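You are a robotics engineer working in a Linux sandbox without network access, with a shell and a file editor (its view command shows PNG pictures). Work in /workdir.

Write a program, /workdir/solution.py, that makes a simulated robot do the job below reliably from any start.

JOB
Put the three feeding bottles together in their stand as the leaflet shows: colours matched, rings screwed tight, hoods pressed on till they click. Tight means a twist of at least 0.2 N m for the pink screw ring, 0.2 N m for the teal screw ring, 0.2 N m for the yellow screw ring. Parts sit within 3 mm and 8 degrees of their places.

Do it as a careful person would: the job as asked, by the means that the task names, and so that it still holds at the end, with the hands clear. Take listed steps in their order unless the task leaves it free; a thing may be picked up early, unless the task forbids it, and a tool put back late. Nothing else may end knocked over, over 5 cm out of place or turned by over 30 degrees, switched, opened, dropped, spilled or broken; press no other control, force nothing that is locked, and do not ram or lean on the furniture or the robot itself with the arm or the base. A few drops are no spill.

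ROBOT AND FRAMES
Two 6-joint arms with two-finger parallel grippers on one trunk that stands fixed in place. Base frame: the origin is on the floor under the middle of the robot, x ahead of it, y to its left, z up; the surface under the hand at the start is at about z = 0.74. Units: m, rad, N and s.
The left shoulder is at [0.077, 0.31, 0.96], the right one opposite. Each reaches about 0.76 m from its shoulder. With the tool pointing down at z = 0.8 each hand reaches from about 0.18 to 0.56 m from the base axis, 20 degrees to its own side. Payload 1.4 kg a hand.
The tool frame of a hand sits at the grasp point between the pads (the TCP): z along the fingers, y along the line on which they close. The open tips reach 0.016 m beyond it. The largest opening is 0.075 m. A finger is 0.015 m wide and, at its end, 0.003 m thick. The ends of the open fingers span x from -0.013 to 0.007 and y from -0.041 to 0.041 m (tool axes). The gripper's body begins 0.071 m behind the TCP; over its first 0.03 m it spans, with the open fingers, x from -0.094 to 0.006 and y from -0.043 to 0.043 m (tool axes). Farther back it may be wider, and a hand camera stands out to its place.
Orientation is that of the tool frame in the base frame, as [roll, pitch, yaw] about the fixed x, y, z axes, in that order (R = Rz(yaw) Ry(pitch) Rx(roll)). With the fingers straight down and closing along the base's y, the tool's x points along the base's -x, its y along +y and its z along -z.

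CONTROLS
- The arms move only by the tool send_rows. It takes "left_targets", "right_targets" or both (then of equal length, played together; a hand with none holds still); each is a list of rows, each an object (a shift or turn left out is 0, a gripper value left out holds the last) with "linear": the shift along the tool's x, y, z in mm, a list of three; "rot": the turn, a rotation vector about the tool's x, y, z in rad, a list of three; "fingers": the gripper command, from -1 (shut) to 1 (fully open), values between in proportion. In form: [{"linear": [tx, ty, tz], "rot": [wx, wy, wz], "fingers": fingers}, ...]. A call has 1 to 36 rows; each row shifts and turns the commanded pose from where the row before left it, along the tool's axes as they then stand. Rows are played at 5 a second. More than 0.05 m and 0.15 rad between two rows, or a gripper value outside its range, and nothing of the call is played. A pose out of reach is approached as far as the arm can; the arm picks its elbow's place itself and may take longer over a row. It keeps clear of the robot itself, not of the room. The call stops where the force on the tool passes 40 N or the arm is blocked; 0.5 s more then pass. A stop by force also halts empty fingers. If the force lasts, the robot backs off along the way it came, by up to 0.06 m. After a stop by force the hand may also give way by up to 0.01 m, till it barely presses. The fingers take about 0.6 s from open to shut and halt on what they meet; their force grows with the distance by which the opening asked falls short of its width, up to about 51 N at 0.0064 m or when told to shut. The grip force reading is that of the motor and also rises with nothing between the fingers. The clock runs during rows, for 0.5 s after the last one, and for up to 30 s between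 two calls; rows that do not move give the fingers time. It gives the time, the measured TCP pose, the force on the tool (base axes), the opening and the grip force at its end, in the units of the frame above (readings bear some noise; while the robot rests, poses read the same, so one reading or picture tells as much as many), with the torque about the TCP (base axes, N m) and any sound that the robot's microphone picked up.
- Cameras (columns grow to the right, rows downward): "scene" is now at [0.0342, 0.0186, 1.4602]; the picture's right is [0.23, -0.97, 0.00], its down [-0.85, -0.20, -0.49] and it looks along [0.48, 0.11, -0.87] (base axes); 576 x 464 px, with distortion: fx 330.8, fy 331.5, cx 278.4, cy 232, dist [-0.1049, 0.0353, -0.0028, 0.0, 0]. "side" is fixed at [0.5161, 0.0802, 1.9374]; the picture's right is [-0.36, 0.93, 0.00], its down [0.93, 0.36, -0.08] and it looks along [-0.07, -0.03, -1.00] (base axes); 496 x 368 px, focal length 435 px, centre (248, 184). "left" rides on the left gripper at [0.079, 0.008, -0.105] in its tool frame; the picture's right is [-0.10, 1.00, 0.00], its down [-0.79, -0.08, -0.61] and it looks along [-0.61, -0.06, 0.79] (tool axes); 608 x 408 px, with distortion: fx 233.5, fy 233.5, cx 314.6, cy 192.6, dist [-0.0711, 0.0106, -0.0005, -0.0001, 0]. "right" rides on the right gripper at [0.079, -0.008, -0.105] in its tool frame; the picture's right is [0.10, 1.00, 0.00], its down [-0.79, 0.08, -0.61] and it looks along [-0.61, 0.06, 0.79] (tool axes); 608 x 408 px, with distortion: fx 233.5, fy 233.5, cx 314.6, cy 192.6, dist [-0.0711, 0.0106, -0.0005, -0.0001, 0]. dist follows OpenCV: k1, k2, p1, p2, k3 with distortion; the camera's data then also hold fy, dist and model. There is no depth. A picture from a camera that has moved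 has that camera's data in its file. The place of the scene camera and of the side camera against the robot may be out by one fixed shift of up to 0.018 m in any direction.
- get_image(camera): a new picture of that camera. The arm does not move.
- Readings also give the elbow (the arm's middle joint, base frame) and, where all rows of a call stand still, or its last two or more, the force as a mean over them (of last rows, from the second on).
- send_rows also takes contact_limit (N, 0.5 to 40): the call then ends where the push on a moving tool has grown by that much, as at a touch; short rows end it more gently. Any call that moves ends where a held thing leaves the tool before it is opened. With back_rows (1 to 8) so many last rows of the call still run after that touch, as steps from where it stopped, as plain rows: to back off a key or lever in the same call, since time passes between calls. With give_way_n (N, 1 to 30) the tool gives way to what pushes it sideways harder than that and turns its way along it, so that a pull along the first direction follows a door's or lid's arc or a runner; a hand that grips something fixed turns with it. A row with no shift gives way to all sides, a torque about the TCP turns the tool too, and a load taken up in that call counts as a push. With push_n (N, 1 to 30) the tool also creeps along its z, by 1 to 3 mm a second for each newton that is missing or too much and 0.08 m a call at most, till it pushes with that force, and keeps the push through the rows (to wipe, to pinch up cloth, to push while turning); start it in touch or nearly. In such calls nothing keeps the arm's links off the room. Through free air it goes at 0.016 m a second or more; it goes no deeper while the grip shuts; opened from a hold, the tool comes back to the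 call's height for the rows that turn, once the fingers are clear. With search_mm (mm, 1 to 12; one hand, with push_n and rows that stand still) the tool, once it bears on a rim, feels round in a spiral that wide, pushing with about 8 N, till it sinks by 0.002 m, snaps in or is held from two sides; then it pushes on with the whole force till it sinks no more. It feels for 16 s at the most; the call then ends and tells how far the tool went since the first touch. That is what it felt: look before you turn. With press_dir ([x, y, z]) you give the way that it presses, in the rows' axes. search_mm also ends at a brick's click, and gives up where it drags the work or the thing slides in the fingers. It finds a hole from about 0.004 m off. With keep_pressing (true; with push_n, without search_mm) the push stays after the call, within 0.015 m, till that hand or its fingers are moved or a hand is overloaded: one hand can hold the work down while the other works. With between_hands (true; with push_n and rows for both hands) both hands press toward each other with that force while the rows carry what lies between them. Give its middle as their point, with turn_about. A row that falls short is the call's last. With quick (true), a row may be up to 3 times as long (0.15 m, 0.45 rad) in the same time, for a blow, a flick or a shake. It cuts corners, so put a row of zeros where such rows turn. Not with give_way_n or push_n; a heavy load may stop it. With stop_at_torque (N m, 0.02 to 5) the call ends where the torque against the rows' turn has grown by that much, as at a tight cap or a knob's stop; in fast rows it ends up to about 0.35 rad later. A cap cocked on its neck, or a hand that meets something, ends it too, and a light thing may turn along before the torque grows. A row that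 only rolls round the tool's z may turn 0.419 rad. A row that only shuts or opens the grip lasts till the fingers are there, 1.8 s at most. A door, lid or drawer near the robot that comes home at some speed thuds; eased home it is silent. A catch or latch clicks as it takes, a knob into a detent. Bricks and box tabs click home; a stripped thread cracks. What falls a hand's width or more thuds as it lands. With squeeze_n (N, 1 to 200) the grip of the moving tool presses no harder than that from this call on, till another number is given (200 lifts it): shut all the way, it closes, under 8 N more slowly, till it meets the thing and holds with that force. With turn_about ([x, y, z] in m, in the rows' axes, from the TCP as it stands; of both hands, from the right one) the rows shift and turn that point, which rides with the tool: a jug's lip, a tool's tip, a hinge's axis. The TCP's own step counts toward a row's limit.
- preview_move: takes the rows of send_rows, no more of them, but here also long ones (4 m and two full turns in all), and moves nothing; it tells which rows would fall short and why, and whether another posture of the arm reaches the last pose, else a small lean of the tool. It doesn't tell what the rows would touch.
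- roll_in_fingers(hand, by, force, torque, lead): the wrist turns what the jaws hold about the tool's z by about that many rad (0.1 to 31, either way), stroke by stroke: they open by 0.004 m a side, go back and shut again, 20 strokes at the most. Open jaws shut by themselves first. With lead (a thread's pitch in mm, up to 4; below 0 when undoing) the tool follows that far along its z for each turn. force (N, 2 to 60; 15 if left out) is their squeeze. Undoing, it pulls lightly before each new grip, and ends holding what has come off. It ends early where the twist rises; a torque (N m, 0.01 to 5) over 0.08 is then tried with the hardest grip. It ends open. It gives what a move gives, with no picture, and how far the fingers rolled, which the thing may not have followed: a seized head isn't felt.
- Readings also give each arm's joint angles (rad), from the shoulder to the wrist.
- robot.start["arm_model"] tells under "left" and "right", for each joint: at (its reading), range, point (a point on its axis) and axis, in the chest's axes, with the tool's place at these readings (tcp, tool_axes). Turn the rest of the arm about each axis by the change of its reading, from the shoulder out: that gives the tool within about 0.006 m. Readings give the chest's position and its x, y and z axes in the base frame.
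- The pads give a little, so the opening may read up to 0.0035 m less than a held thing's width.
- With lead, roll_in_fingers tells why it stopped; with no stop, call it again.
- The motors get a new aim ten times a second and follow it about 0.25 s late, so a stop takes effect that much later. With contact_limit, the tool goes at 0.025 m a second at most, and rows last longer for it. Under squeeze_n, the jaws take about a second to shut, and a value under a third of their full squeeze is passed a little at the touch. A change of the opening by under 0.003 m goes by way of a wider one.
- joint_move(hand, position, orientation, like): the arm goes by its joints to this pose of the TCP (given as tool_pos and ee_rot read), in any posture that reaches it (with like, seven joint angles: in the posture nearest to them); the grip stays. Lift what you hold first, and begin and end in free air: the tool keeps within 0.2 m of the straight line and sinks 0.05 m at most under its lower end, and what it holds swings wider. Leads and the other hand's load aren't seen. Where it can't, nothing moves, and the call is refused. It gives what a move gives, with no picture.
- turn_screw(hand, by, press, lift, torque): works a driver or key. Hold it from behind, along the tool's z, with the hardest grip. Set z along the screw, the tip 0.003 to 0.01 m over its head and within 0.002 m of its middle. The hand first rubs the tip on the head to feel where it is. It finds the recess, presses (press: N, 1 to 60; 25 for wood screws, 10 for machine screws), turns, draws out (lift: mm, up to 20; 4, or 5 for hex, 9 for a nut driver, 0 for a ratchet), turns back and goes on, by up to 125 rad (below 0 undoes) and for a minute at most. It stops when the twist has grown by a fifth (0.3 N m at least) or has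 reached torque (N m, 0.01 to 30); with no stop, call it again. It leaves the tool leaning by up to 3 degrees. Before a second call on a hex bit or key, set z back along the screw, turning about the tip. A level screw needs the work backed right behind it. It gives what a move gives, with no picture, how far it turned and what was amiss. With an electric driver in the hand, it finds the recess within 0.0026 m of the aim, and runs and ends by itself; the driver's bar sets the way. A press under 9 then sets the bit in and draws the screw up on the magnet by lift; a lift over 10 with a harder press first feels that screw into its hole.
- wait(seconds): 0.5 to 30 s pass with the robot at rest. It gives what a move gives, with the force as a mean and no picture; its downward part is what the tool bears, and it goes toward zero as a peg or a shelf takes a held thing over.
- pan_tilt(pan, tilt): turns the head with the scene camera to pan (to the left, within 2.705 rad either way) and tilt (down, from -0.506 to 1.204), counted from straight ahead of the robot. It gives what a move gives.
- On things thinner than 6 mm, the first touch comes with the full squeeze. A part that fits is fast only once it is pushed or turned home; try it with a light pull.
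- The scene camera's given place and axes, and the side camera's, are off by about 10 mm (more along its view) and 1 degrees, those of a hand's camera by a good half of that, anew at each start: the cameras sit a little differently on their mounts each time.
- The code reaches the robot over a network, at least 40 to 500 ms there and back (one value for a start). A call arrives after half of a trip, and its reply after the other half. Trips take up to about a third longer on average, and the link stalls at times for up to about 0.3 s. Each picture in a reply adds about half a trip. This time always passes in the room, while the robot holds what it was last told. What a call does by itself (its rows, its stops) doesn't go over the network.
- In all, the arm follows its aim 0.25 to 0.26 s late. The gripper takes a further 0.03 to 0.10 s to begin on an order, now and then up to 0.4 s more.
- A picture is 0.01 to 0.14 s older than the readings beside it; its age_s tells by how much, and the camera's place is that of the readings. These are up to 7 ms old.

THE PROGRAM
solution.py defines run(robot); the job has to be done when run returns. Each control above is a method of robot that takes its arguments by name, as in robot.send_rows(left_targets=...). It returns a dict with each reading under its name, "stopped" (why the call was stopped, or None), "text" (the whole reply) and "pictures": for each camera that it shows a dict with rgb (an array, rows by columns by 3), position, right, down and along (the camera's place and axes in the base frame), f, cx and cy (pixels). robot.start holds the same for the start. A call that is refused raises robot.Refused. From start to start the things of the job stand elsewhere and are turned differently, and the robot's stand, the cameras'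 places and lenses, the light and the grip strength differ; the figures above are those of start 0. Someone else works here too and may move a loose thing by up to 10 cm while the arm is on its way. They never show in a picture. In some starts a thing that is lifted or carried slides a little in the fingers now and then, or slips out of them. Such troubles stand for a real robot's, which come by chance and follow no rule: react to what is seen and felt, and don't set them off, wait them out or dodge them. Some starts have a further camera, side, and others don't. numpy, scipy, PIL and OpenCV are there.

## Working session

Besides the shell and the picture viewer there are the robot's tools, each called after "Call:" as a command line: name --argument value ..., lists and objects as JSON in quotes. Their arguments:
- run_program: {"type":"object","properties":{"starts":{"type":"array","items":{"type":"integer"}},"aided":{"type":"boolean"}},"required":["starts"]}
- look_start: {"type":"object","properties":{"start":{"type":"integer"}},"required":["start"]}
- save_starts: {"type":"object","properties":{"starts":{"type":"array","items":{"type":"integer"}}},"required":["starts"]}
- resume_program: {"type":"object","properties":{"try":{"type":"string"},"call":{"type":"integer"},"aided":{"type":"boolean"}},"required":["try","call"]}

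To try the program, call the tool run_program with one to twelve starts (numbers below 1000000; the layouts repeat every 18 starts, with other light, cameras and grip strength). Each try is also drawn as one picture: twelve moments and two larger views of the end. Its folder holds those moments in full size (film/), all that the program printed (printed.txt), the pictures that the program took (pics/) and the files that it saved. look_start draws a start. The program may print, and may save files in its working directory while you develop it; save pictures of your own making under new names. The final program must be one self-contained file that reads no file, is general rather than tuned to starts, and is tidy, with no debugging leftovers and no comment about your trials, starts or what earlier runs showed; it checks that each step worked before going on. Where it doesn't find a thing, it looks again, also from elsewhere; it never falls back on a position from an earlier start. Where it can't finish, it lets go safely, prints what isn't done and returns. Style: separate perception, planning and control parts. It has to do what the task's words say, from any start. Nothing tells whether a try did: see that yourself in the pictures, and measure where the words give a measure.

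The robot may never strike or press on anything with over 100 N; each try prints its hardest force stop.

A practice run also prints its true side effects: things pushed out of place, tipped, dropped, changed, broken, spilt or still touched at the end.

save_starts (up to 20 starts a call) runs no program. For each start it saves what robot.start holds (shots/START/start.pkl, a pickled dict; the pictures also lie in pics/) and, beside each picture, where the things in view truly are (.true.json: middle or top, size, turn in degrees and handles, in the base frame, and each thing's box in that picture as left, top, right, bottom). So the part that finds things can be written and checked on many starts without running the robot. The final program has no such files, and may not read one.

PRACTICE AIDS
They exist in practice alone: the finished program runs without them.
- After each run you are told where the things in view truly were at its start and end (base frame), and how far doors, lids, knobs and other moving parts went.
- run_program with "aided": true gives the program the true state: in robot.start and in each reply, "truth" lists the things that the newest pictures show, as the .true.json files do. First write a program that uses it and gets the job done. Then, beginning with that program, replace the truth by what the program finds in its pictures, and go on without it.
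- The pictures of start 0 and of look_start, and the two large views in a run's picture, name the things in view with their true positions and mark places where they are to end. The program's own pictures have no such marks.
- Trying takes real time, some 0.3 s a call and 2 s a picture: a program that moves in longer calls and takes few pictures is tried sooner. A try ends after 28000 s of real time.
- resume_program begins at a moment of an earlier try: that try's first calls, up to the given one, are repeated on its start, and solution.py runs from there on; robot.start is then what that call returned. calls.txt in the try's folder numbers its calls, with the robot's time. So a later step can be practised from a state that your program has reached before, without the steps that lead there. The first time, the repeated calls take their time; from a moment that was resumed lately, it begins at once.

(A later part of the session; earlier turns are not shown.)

Call:
run_program --starts '[137,138,141,136]' --aided true

```text
start 137: the program ran to its end; ended at 1623 s after 560 calls; force stops 0; side effects: feeder teat is still touched; picture: runs/054_start137/film.png
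truly, at the start (base frame, m): white bottle stand middle [0.478, 0.187, 0.754], turned 101.0 degrees; pink feeding bottle middle [0.45, 0.5, 0.806], turned -178.0 degrees; pink handle collar middle [0.435, 0.609, 0.771], turned 177.0 degrees; vent straw middle [0.342, -0.075, 0.761], turned -13.0 degrees; teat middle [0.298, -0.352, 0.76], turned -88.0 degrees; teal feeding bottle middle [0.285, 0.322, 0.802], turned -11.0 degrees; teal handle collar middle [0.303, 0.623, 0.769], turned -32.0 degrees; vent straw middle [0.556, -0.14, 0.755], turned -103.0 degrees; teat middle [0.627, -0.291, 0.76], turned 122.0 degrees; yellow feeding bottle middle [0.284, 0.225, 0.802], turned 40.0 degrees; yellow handle collar middle [0.683, 0.469, 0.767], turned 79.0 degrees; vent straw middle [0.474, -0.365, 0.753], turned 179.0 degrees; teat middle [0.361, 0.038, 0.76], turned -104.0 degrees; pink screw ring middle [0.262, -0.261, 0.754], turned -90.0 degrees; pink teat hood middle [0.421, -0.173, 0.77], turned -90.0 degrees; teal screw ring middle [0.274, 0.064, 0.75], turned -4.0 degrees
truly, at the end (base frame, m): white bottle stand middle [0.456, 0.183, 0.754], turned 107.0 degrees; pink feeding bottle middle [0.489, 0.062, 0.808], turned 138.0 degrees; pink handle collar middle [0.489, 0.061, 0.825], turned 107.0 degrees; vent straw middle [0.489, 0.062, 0.841], turned 60.0 degrees; teat middle [0.298, -0.352, 0.76], turned -88.0 degrees; teal feeding bottle middle [0.272, 0.33, 0.768], turned 178.0 degrees; teal handle collar middle [0.271, 0.304, 0.763], turned 177.0 degrees; vent straw middle [0.272, 0.289, 0.757], turned -8.0 degrees; teat middle [0.627, -0.291, 0.76], turned 122.0 degrees; yellow feeding bottle middle [0.416, 0.301, 0.808], turned 85.0 degrees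; yellow handle collar middle [0.416, 0.301, 0.825], turned -152.0 degrees; vent straw middle [0.417, 0.301, 0.841], turned 175.0 degrees; teat middle [0.477, 0.06, 0.92], turned -79.0 degrees; pink screw ring middle [0.262, -0.261, 0.754], turned -90.0 degrees; pink teat hood middle [0.421, -0.173, 0.77], turned -90.0 degrees; teal screw ring middle [0.274, 0.064, 0.75], turned -4.0 degrees

start 138: the program ran to its end; ended at 394 s after 156 calls; force stops 0; side effects: feeder teat is still touched; bottle caddy is still touched; feeder vent is still touched; picture: runs/054_start138/film.png
truly, at the start (base frame, m): white bottle stand middle [0.455, 0.175, 0.754], turned -90.0 degrees; pink feeding bottle middle [0.282, 0.344, 0.802], turned 118.0 degrees; pink handle collar middle [0.54, 0.456, 0.76], turned -1.0 degrees; vent straw middle [0.342, -0.062, 0.757], turned 83.0 degrees; teat middle [0.546, 0.061, 0.76], turned -41.0 degrees; teal feeding bottle middle [0.266, 0.256, 0.802], turned -11.0 degrees; teal handle collar middle [0.282, 0.622, 0.756], turned 148.0 degrees; vent straw middle [0.369, -0.311, 0.758], turned 55.0 degrees; teat middle [0.656, -0.195, 0.76], turned 107.0 degrees; yellow feeding bottle middle [0.367, 0.362, 0.802], turned -80.0 degrees; yellow handle collar middle [0.43, 0.557, 0.775], turned -90.0 degrees; vent straw middle [0.51, -0.359, 0.753], turned -112.0 degrees; teat middle [0.71, -0.336, 0.76], turned 34.0 degrees; pink screw ring middle [0.312, -0.261, 0.754], turned -90.0 degrees; pink teat hood middle [0.471, -0.173, 0.77], turned -90.0 degrees; teal screw ring middle [0.33, 0.086, 0.75], turned -56.0 degrees
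truly, at the end (base frame, m): white bottle stand middle [0.372, 0.243, 0.754], turned -103.0 degrees; pink feeding bottle middle [0.282, 0.344, 0.802], turned 118.0 degrees; pink handle collar middle [0.531, 0.488, 0.76], turned -9.0 degrees; vent straw middle [0.328, -0.074, 0.757], turned 82.0 degrees; teat middle [0.35, 0.136, 0.794], turned -43.0 degrees; teal feeding bottle middle [0.266, 0.256, 0.802], turned -11.0 degrees; teal handle collar middle [0.289, 0.664, 0.756], turned -172.0 degrees; vent straw middle [0.364, -0.315, 0.756], turned 52.0 degrees; teat middle [0.656, -0.195, 0.76], turned 107.0 degrees; yellow feeding bottle middle [0.325, 0.383, 0.802], turned -28.0 degrees; yellow handle collar middle [0.433, 0.602, 0.775], turned -97.0 degrees; vent straw middle [0.51, -0.359, 0.753], turned -112.0 degrees; teat middle [0.71, -0.336, 0.76], turned 34.0 degrees; pink screw ring middle [0.303, -0.274, 0.754], turned -90.0 degrees; pink teat hood middle [0.307, 0.021, 0.766], turned 98.0 degrees; teal screw ring middle [0.246, 0.118, 0.75], turned -11.0 degrees

start 141: the program ran to its end; ended at 608 s after 214 calls; force stops 0; side effects: none; picture: runs/054_start141/film.png
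truly, at the start (base frame, m): white bottle stand middle [0.455, 0.175, 0.754], turned -90.0 degrees; pink feeding bottle middle [0.43, 0.44, 0.806], turned -90.0 degrees; pink handle collar middle [0.574, 0.624, 0.767], turned -50.0 degrees; vent straw middle [0.477, -0.323, 0.753], turned 66.0 degrees; teat middle [0.748, -0.087, 0.76], turned 116.0 degrees; teal feeding bottle middle [0.331, 0.304, 0.802], turned -161.0 degrees; teal handle collar middle [0.413, 0.627, 0.769], turned -105.0 degrees; vent straw middle [0.288, 0.004, 0.753], turned -76.0 degrees; teat middle [0.412, -0.173, 0.764], turned -90.0 degrees; yellow feeding bottle middle [0.338, 0.44, 0.806], turned -90.0 degrees; yellow handle collar middle [0.555, 0.34, 0.767], turned 91.0 degrees; vent straw middle [0.755, -0.111, 0.753], turned -110.0 degrees; teat middle [0.241, -0.266, 0.76], turned -122.0 degrees; pink screw ring middle [0.291, -0.375, 0.75], turned -5.0 degrees; pink teat hood middle [0.491, -0.173, 0.77], turned -90.0 degrees; teal screw ring middle [0.302, 0.178, 0.75], turned 10.0 degrees
truly, at the end (base frame, m): white bottle stand middle [0.455, 0.175, 0.754], turned -90.0 degrees; pink feeding bottle middle [0.43, 0.44, 0.806], turned -90.0 degrees; pink handle collar middle [0.574, 0.624, 0.767], turned -50.0 degrees; vent straw middle [0.477, -0.323, 0.753], turned 66.0 degrees; teat middle [0.748, -0.087, 0.76], turned 116.0 degrees; teal feeding bottle middle [0.331, 0.304, 0.802], turned -161.0 degrees; teal handle collar middle [0.413, 0.627, 0.769], turned -105.0 degrees; vent straw middle [0.288, 0.004, 0.753], turned -76.0 degrees; teat middle [0.31, 0.103, 0.752], turned 121.0 degrees; yellow feeding bottle middle [0.338, 0.44, 0.806], turned -90.0 degrees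; yellow handle collar middle [0.555, 0.34, 0.767], turned 91.0 degrees; vent straw middle [0.755, -0.111, 0.753], turned -110.0 degrees; teat middle [0.241, -0.266, 0.76], turned -122.0 degrees; pink screw ring middle [0.291, -0.375, 0.75], turned -5.0 degrees; pink teat hood middle [0.491, -0.173, 0.77], turned -90.0 degrees; teal screw ring middle [0.302, 0.178, 0.75], turned 10.0 degrees

start 136: the program ran to its end; ended at 683 s after 297 calls; force stops 0; side effects: none; picture: runs/054_start136/film.png
truly, at the start (base frame, m): white bottle stand middle [0.37, 0.21, 0.754], turned -19.0 degrees; pink feeding bottle middle [0.38, 0.49, 0.806], turned -90.0 degrees; pink handle collar middle [0.526, 0.63, 0.769], turned -36.0 degrees; vent straw middle [0.318, 0.044, 0.753], turned -104.0 degrees; teat middle [0.577, -0.351, 0.76], turned 124.0 degrees; teal feeding bottle middle [0.485, 0.357, 0.802], turned -83.0 degrees; teal handle collar middle [0.246, 0.668, 0.767], turned 54.0 degrees; vent straw middle [0.477, 0.032, 0.758], turned 150.0 degrees; teat middle [0.429, -0.347, 0.76], turned -91.0 degrees; yellow feeding bottle middle [0.332, 0.366, 0.802], turned -121.0 degrees; yellow handle collar middle [0.38, 0.607, 0.775], turned -90.0 degrees; vent straw middle [0.529, -0.13, 0.76], turned 3.0 degrees; teat middle [0.342, -0.211, 0.764], turned -90.0 degrees; pink screw ring middle [0.262, -0.211, 0.754], turned -90.0 degrees; pink teat hood middle [0.701, -0.047, 0.766], turned -74.0 degrees; teal screw ring middle [0.388, 0.045, 0.75], turned 180.0 degrees
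truly, at the end (base frame, m): white bottle stand middle [0.37, 0.208, 0.754], turned -19.0 degrees; pink feeding bottle middle [0.253, 0.252, 0.808], turned -140.0 degrees; pink handle collar middle [0.253, 0.252, 0.825], turned -19.0 degrees; vent straw middle [0.253, 0.252, 0.841], turned 145.0 degrees; teat middle [0.577, -0.351, 0.76], turned 124.0 degrees; teal feeding bottle middle [0.485, 0.357, 0.802], turned -83.0 degrees; teal handle collar middle [0.246, 0.668, 0.767], turned 54.0 degrees; vent straw middle [0.477, 0.032, 0.758], turned 150.0 degrees; teat middle [0.253, 0.252, 0.892], turned -20.0 degrees; yellow feeding bottle middle [0.332, 0.366, 0.802], turned -121.0 degrees; yellow handle collar middle [0.38, 0.607, 0.775], turned -90.0 degrees; vent straw middle [0.529, -0.13, 0.76], turned 3.0 degrees; teat middle [0.342, -0.211, 0.764], turned -90.0 degrees; pink screw ring middle [0.253, 0.252, 0.867], turned -73.0 degrees; pink teat hood middle [0.253, 0.252, 0.898], turned -10.0 degrees; teal screw ring middle [0.388, 0.045, 0.75], turned 180.0 degrees
```

```bash
cd /workdir; ls runs | tail -12; cat lg.sh sm.sh; cat x5.py; ./sm.sh 054
```

```text
052_start136
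052_start137
052_start138
052_start139
052_start140
052_start141
052_start142
052_start143
054_start136
054_start137
054_start138
054_start141
#!/bin/bash
# lg.sh 034_6 from to [width] [pattern]
awk -v a=$2 -v b=$3 '$1>=a && $1<=b' runs/${1/_/_start}/log.txt | grep -E "${5:-.}" | sed -E 's/ t[0-9]+ c[0-9]+ +/ /; s/ +/ /g; s/\[ /[/g; s/([0-9]{2})\.[0-9]?([] ])/\1\2/g; s/ \]/]/g; s/(handle|feeding|screw|teat) (collar|bottle|ring|hood)/\2/; s/ (pink|teal|yellow|blue|white) (collar|bottle|ring|hood|teat|straw) \[/ \2 [/g' | cut -c1-${4:-170}
#!/bin/bash
# summary of a batch
for d in $(ls -d runs/$1_start* | sort -V); do echo "== ${d#runs/} $(tail -1 $d/log.txt | cut -c1-30)"; grep -E "${2:-PRINT|CRASH|Error|FIND|ASKEW}" $d/log.txt | grep -v ": done" | sed -E 's/ t[0-9]+ c[0-9]+ +/ /; s/ +/ /g; s/\[ /[/g; s/PRINT //; s/The (\w+) of the (\w+) bottle/\2 \1/' | uniq | cut -c1-${3:-120} | head -${4:-14}; done
_st=int(os.getcwd().split('start')[-1].split('/')[0]) if 'start' in os.getcwd() else -1
def _drop(J,p,tilt):
    W=J.world;c=p.colour if p.colour in COLOURS else 'teal';a=J.pick(p,c);T=Terrain(W)
    P=shift(.06*Z)@combine(J.planner.relay_poses(T,p,[tilt]),symmetries(p.kind)[::2]);k=J.planner.costs(T,a.hand,P@inv(p.local),a.gap)
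    J.go(a,a.tool.solve(P[k.argmin()]@inv(p.local)));a.open(WIDEST);p.lose();p.tried_grasps=[];a.back_off(.05);log('DROPPED',p,P[k.argmin()][:3,3]*1000)
    for i in range(6):
        try:
            if (p.misses>1 or not p.known) and not J.holder(p): J.find([p])
            if not p.known: continue
            a=J.holder(p) or J.pick(p,c);g,fin=J.route(p,c).best_goal(a.hand,a.site);log('GOAL tilt %d'%(tilt_of(g)/DEG),fin,desc(p))
            if fin: log('OK',desc(p));J.put_aside(a);return
            J.set_down(a,g)
        except Trouble as e: print(e)
    for a in J.arms.values():
        if a.load: J.put_aside(a)
@hook(World,'find_rest')
def _(o,s,p,V):
    o(s,p,V);log(' rest',desc(p),_F[p].good,'%.2f'%_F[p].support);_ov(s,V[-1].picture,s.things)
def _run(robot):
    J=Job(robot);W=J.world
    if _st==136:
        J.done={(k,c) for k in TASKS for c in('teal','yellow')};cnt=[0];o=J.link.call
        def call(c,**k):
            r=o(c,**k);cnt[0]+='stop_at_torque' in k
            if cnt[0]==2 and 'stop_at_torque' in k: r=dict(r);r['fake out of reach']=1;log('FAKE')
            return r
        Link.call=lambda s,c,**k:call(c,**k)
        J.work();J.finish()
    elif _st==137:
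        CFG['until']='ring';J.work()
    else:
        J.survey();near=lambda k:min((p for p in W.parts if p.kind==k and p.known),key=lambda p:norm(p.position-(.35,0,.75)))
        for p,t in ([(W.part('hood','pink'),100),(near('teat'),100)] if _st==138 else [(W.part('hood','yellow'),100),(near('teat'),100)]):
            if _S['n']<220:
                try: _drop(J,p,t)
                except Trouble as e: print(e)
== 054_start136 297 t683 c126 END
297 All three bottles are put together.
== 054_start137 560 t1622 c654 END
234 FIND ['blue straw']
261 yellow straw: the blue straw is not in its seat check_seated
311 seat True 0.10 ASKEW [475.9 188.5 840.6] t0 blue straw [462.1 183.2 840.4] y77 t0 true [474 186 841] y55 t0
313 seat True 0.53 ASKEW [471.7 185.3 843.7] t4 blue straw [462.2 183.4 840.4] y77 t0 true [474 186 841] y55 t0
313 teal straw: the blue straw is not in its seat check_seated
334 teal straw: the stand is not where it was aim
334 FIND ['white stand']
356 seat True 0.09 ASKEW [469.1 182.2 844.7] t10 blue straw [461.4 183.5 840.4] y69 t0 true [467 183 845] y41 t11
358 seat True 0.06 ASKEW [468.9 182.2 845.2] t9 blue straw [461.4 183.5 840.4] y69 t0 true [467 183 845] y41 t11
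358 teal straw: the blue straw is not in its seat check_seated
382 yellow straw: the left hand is held off its aim put_on lower settle
397 seat True 0.00 ASKEW [436.6 308.7 849.3] t36 blue straw [450.7 306.9 840.5] y-5 t0 true [421 314 844] y165 t10
401 seat True 0.00 ASKEW [436.6 314.7 835.9] t19 blue straw [450.6 306.7 840.6] y-4 t0 true [421 314 844] y165 t10
401 yellow straw: the blue straw is not in its seat check_seated
== 054_start138 156 t394 c124 END
61 FIND ['pink hood']
156 stopped in row 21 (left hand): the arm was blocked (forearm on something outside); the commanded pose is now the mea
== 054_start141 214 t608 c187 END
56 no free path _run _drop go path
71 FIND ['white teat']
92 the right hand is held off its aim _drop pick close_on settle
```

```bash
cd /workdir; wc -l src/*.py; diff -r src_051 src | head -400
```

```text
   320 src/a_base.py
   928 src/b_see.py
   557 src/c_plan.py
   193 src/d_control.py
   594 src/e_job.py
     4 src/z_debug.py
  2596 total
diff -r src_051/a_base.py src/a_base.py
294,295c294,295
<     "ring": [UPRIGHT, PROPPED, (180, 6, 2)],
<     "hood": [UPRIGHT, PROPPED, (95, 8, 3), (170, 10, 3)],
---
>     "ring": [UPRIGHT, PROPPED, (90, 4, 2), (180, 6, 2)],
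>     "hood": [UPRIGHT, PROPPED, (108, 11, 3), (140, 10, 3), (170, 10, 3)],
296a297,298
> # a cup-shaped part that has toppled is turned up in stages: tilts from which it tips upright, and at which it lies
> STAGES = {"teat": [35, 114], "ring": [50, 88], "hood": [25, 111]}
311c313
<     "teat": (28, 15, 1, 7, 2.5), "ring": (60, 17, 0, 5, 2.2), "hood": (48, 9, -1, 3, 2.5)}.items()}
---
>     "teat": (28, 15, 1, 4.4, 2.4), "ring": (60, 17, 0, 5, 2.2), "hood": (48, 9, -1, 3, 2.5)}.items()}
diff -r src_051/b_see.py src/b_see.py
791,792c791,792
<             at_seat = point is not None and norm(point - seat[:3, 3]) < 0.05
<             if at_seat and (thing.kind == "bottle" or self.parts_at(seat)):
---
>             its_turn = len(self.parts_at(seat)) == STEPS.index(thing.kind)
>             if its_turn and point is not None and norm(point - seat[:3, 3]) < 0.05:
885a886,905
> 
>     def find_rest(self, part, views):
>         """Give a fallen part the tilt and turn that best explain several views; their poses are the base frame's."""
>         def resting(tilt, yaw):
>             turn = spin(Z, yaw * DEG) @ spin(X, tilt * DEG)
>             height = self.ground(part.position) - carry(turn, part.shape.points)[:, 2].min()
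>             return shift(np.r_[part.position[:2], height]) @ turn
> 
>         def explained(pose):
>             sketches = [sketch(view.picture, part.shape, part.colour, view.pose @ pose) for view in views]
>             return sum(best_shift(view.picture, own, view.others, 14)[1] for view, own in zip(views, sketches) if own)
> 
>         upright = resting(0, 0)
>         toppled = max((resting(tilt, yaw) for tilt in (20, 90, 112, 138, 160, 177) for yaw in range(0, 360, 15)),
>                       key=explained)
>         stands = explained(upright) > 0.98 * explained(toppled)
>         _, tilt_spread, height_spread = UPRIGHT if stands else (None, 5, 2)
>         part.place(None, upright if stands else toppled, (5, 5, height_spread), tilt_spread)
>         self.measure(views[-1].picture, part)
>         part.sightings = [view._replace(pose=view.pose @ part.pose) for view in views]
diff -r src_051/c_plan.py src/c_plan.py
235a236,240
> def tried_before(part, tools):
>     """How many times each tool pose, or one much like it, has been tried on a part in vain."""
>     return sum(ramp(np.linalg.norm(tools - tool, axis=(-2, -1)), 0.7, 0.2) for tool in part.tried_grasps)
> 
> 
408c413
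<         costs += 6 * (tools[..., :3, 1] @ np.cross(Z, side)) ** 2
---
>         costs += 6 * (tools[..., :3, 1] @ np.cross(Z, side)) ** 2 + 6 * tried_before(ring, tools)
462,465c467,471
<         tilts = [rest[0] for rest in usual_rests(self.part.kind)]
<         poses = self.planner.relay_poses(self.around_relays, self.part, tilts)
<         shaky = (self.part.kind == "collar") & (tilt_of(poses) < 0.5)
<         reach = {hand: self._reach(self.around_relays, hand, poses, stride=1 if self.part.kind == "collar" else 3)
---
>         kind = self.part.kind
>         stages = STAGES.get(kind, []) if tilt_of(self.part.pose) > 45 * DEG else []
>         poses = self.planner.relay_poses(self.around_relays, self.part, [rest[0] for rest in usual_rests(kind)] + stages)
>         shaky = tilt_of(poses) > 0.1 if stages else (kind == "collar") & (tilt_of(poses) < 0.5)
>         reach = {hand: self._reach(self.around_relays, hand, poses, stride=1 if kind == "collar" else 3)
487,488c493
<                 for tool in self.part.tried_grasps:
<                     costs += 4 * ramp(np.linalg.norm(tools - tool, axis=(2, 3)), 0.7, 0.2)
---
>                 costs += 4 * tried_before(self.part, tools)
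diff -r src_051/d_control.py src/d_control.py
88c88
<                 raise Trouble(f"the {self.hand} arm fell short")
---
>                 return f"the {self.hand} arm fell short"
diff -r src_051/e_job.py src/e_job.py
6a7,8
> # where a part is lowered, try after try: toward the shoulder, since a hand that meets a rim slides outward, and across
> ASIDES = np.array([(0.3, 0, 0), (0.9, 0, 0), (0.4, 0.7, 0), (0.4, -0.7, 0), (-0.5, 0, 0), (1.4, 0, 0)])
63a66,77
>     def study(self, part):
>         """Look at a fallen part from three sides, to tell which way up it lies."""
>         arm, used, views = self.nearer_arm(part), [], []
>         for _ in range(3):
>             self.look_at(arm, part, used=used)
>             picture = self.link.picture(arm.hand)
>             self.world.track(picture, leave_out=[part])
>             self.world.discover(picture, [part])
>             views.append(Sighting(picture, self.world.backdrop(picture, [part], part), inv(picture.camera.pose)))
>             used.append(picture.camera.position)
>         self.world.find_rest(part, views)
> 
131a146,147
>         if part.may_have_fallen and part.kind in STAGES and not self.world.parts_at(part.pose):
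>             self.study(part)
163c179
<         spread = (0.7, 0.4, 0.7), 3 if part.kind in ("collar", "straw") else 0.7
---
>         spread = (0.7, 0.4, 0.7), 3 if part.kind in ("collar", "straw") or tilt_of(part.pose) > 45 * DEG else 0.7
212,213c228,229
<         for aside in np.r_[[0 * Z], revolve([(entry.aside, 0)], inward + np.array([0, 90, 270, 180]) * DEG)]:
<             if aside.any():
---
>         for attempt, aside in enumerate(carry(spin(Z, inward), entry.aside * ASIDES)):
>             if attempt:
338,339c354,355
<     def twist(self, part, angle, press, wedge=0.0):
<         """One stroke of up to an angle, clockwise if positive; gives the angle turned and whether the twist grew tight.
---
>     def turn_gripped(self, part, pose, stroke, sense, pitch, wedge):
>         """Press, turn and ease off again; gives the angle turned and why the robot stopped, if it did.
344,345c360,361
<         arm, pose, stroke = self.grip_to_turn(part, angle, press)
<         centre, leaning, wrench = part.position, stroke.side.any(), holding(stroke.side, stroke.press, wedge)
---
>         arm, centre = self.arms[stroke.hand], part.position
>         leaning, wrench = stroke.side.any(), holding(stroke.side, stroke.press, wedge)
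348c364
<             sunk = THREAD_PITCH * turn / (2 * np.pi) * (press != LIGHT_PRESS)
---
>             sunk = pitch * turn / (2 * np.pi)
356c372
<             turns = np.linspace(0, np.sign(angle) * stroke.angle, 2 + int(stroke.angle / (3 if leaning else 7) / DEG))
---
>             turns = np.linspace(0, sense * stroke.angle, 2 + int(stroke.angle / (3 if leaning else 7) / DEG))
358c374
<         turned = np.sign(angle) * (wrap(-np.sign(angle) * yaw_of(arm.tool.pose @ inv(held(0, 1))) - 2.5) + 2.5)
---
>         turned = sense * (wrap(-sense * yaw_of(arm.tool.pose @ inv(held(0, 1))) - 2.5) + 2.5)
361,364c377,394
<         arm.open(STROKE_OPENING)
<         arm.back_off(0.022, speed=6 * MM)
<         self.doubt_stand(part.colour)
<         return turned, "torque" in (stopped or "")
---
>         return turned, stopped or ""
> 
>     def twist(self, part, angle, press, wedge=0.0):
>         """One stroke of up to an angle, clockwise if positive; gives the angle turned and whether it grew tight."""
>         arm, pose, stroke = self.grip_to_turn(part, angle, press)
>         try:
>             turned, stopped = self.turn_gripped(part, pose, stroke, np.sign(angle),
>                                                 THREAD_PITCH * (press != LIGHT_PRESS), wedge)
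>             if "fell short" in stopped:
>                 part.tried_grasps.append(arm.tool.pose)
>         except Trouble:
>             arm.synchronise()
>             raise
>         finally:
>             arm.open(STROKE_OPENING)
>             arm.back_off(0.022, speed=6 * MM)
>             self.doubt_stand(part.colour)
>         return turned, "torque" in stopped
```

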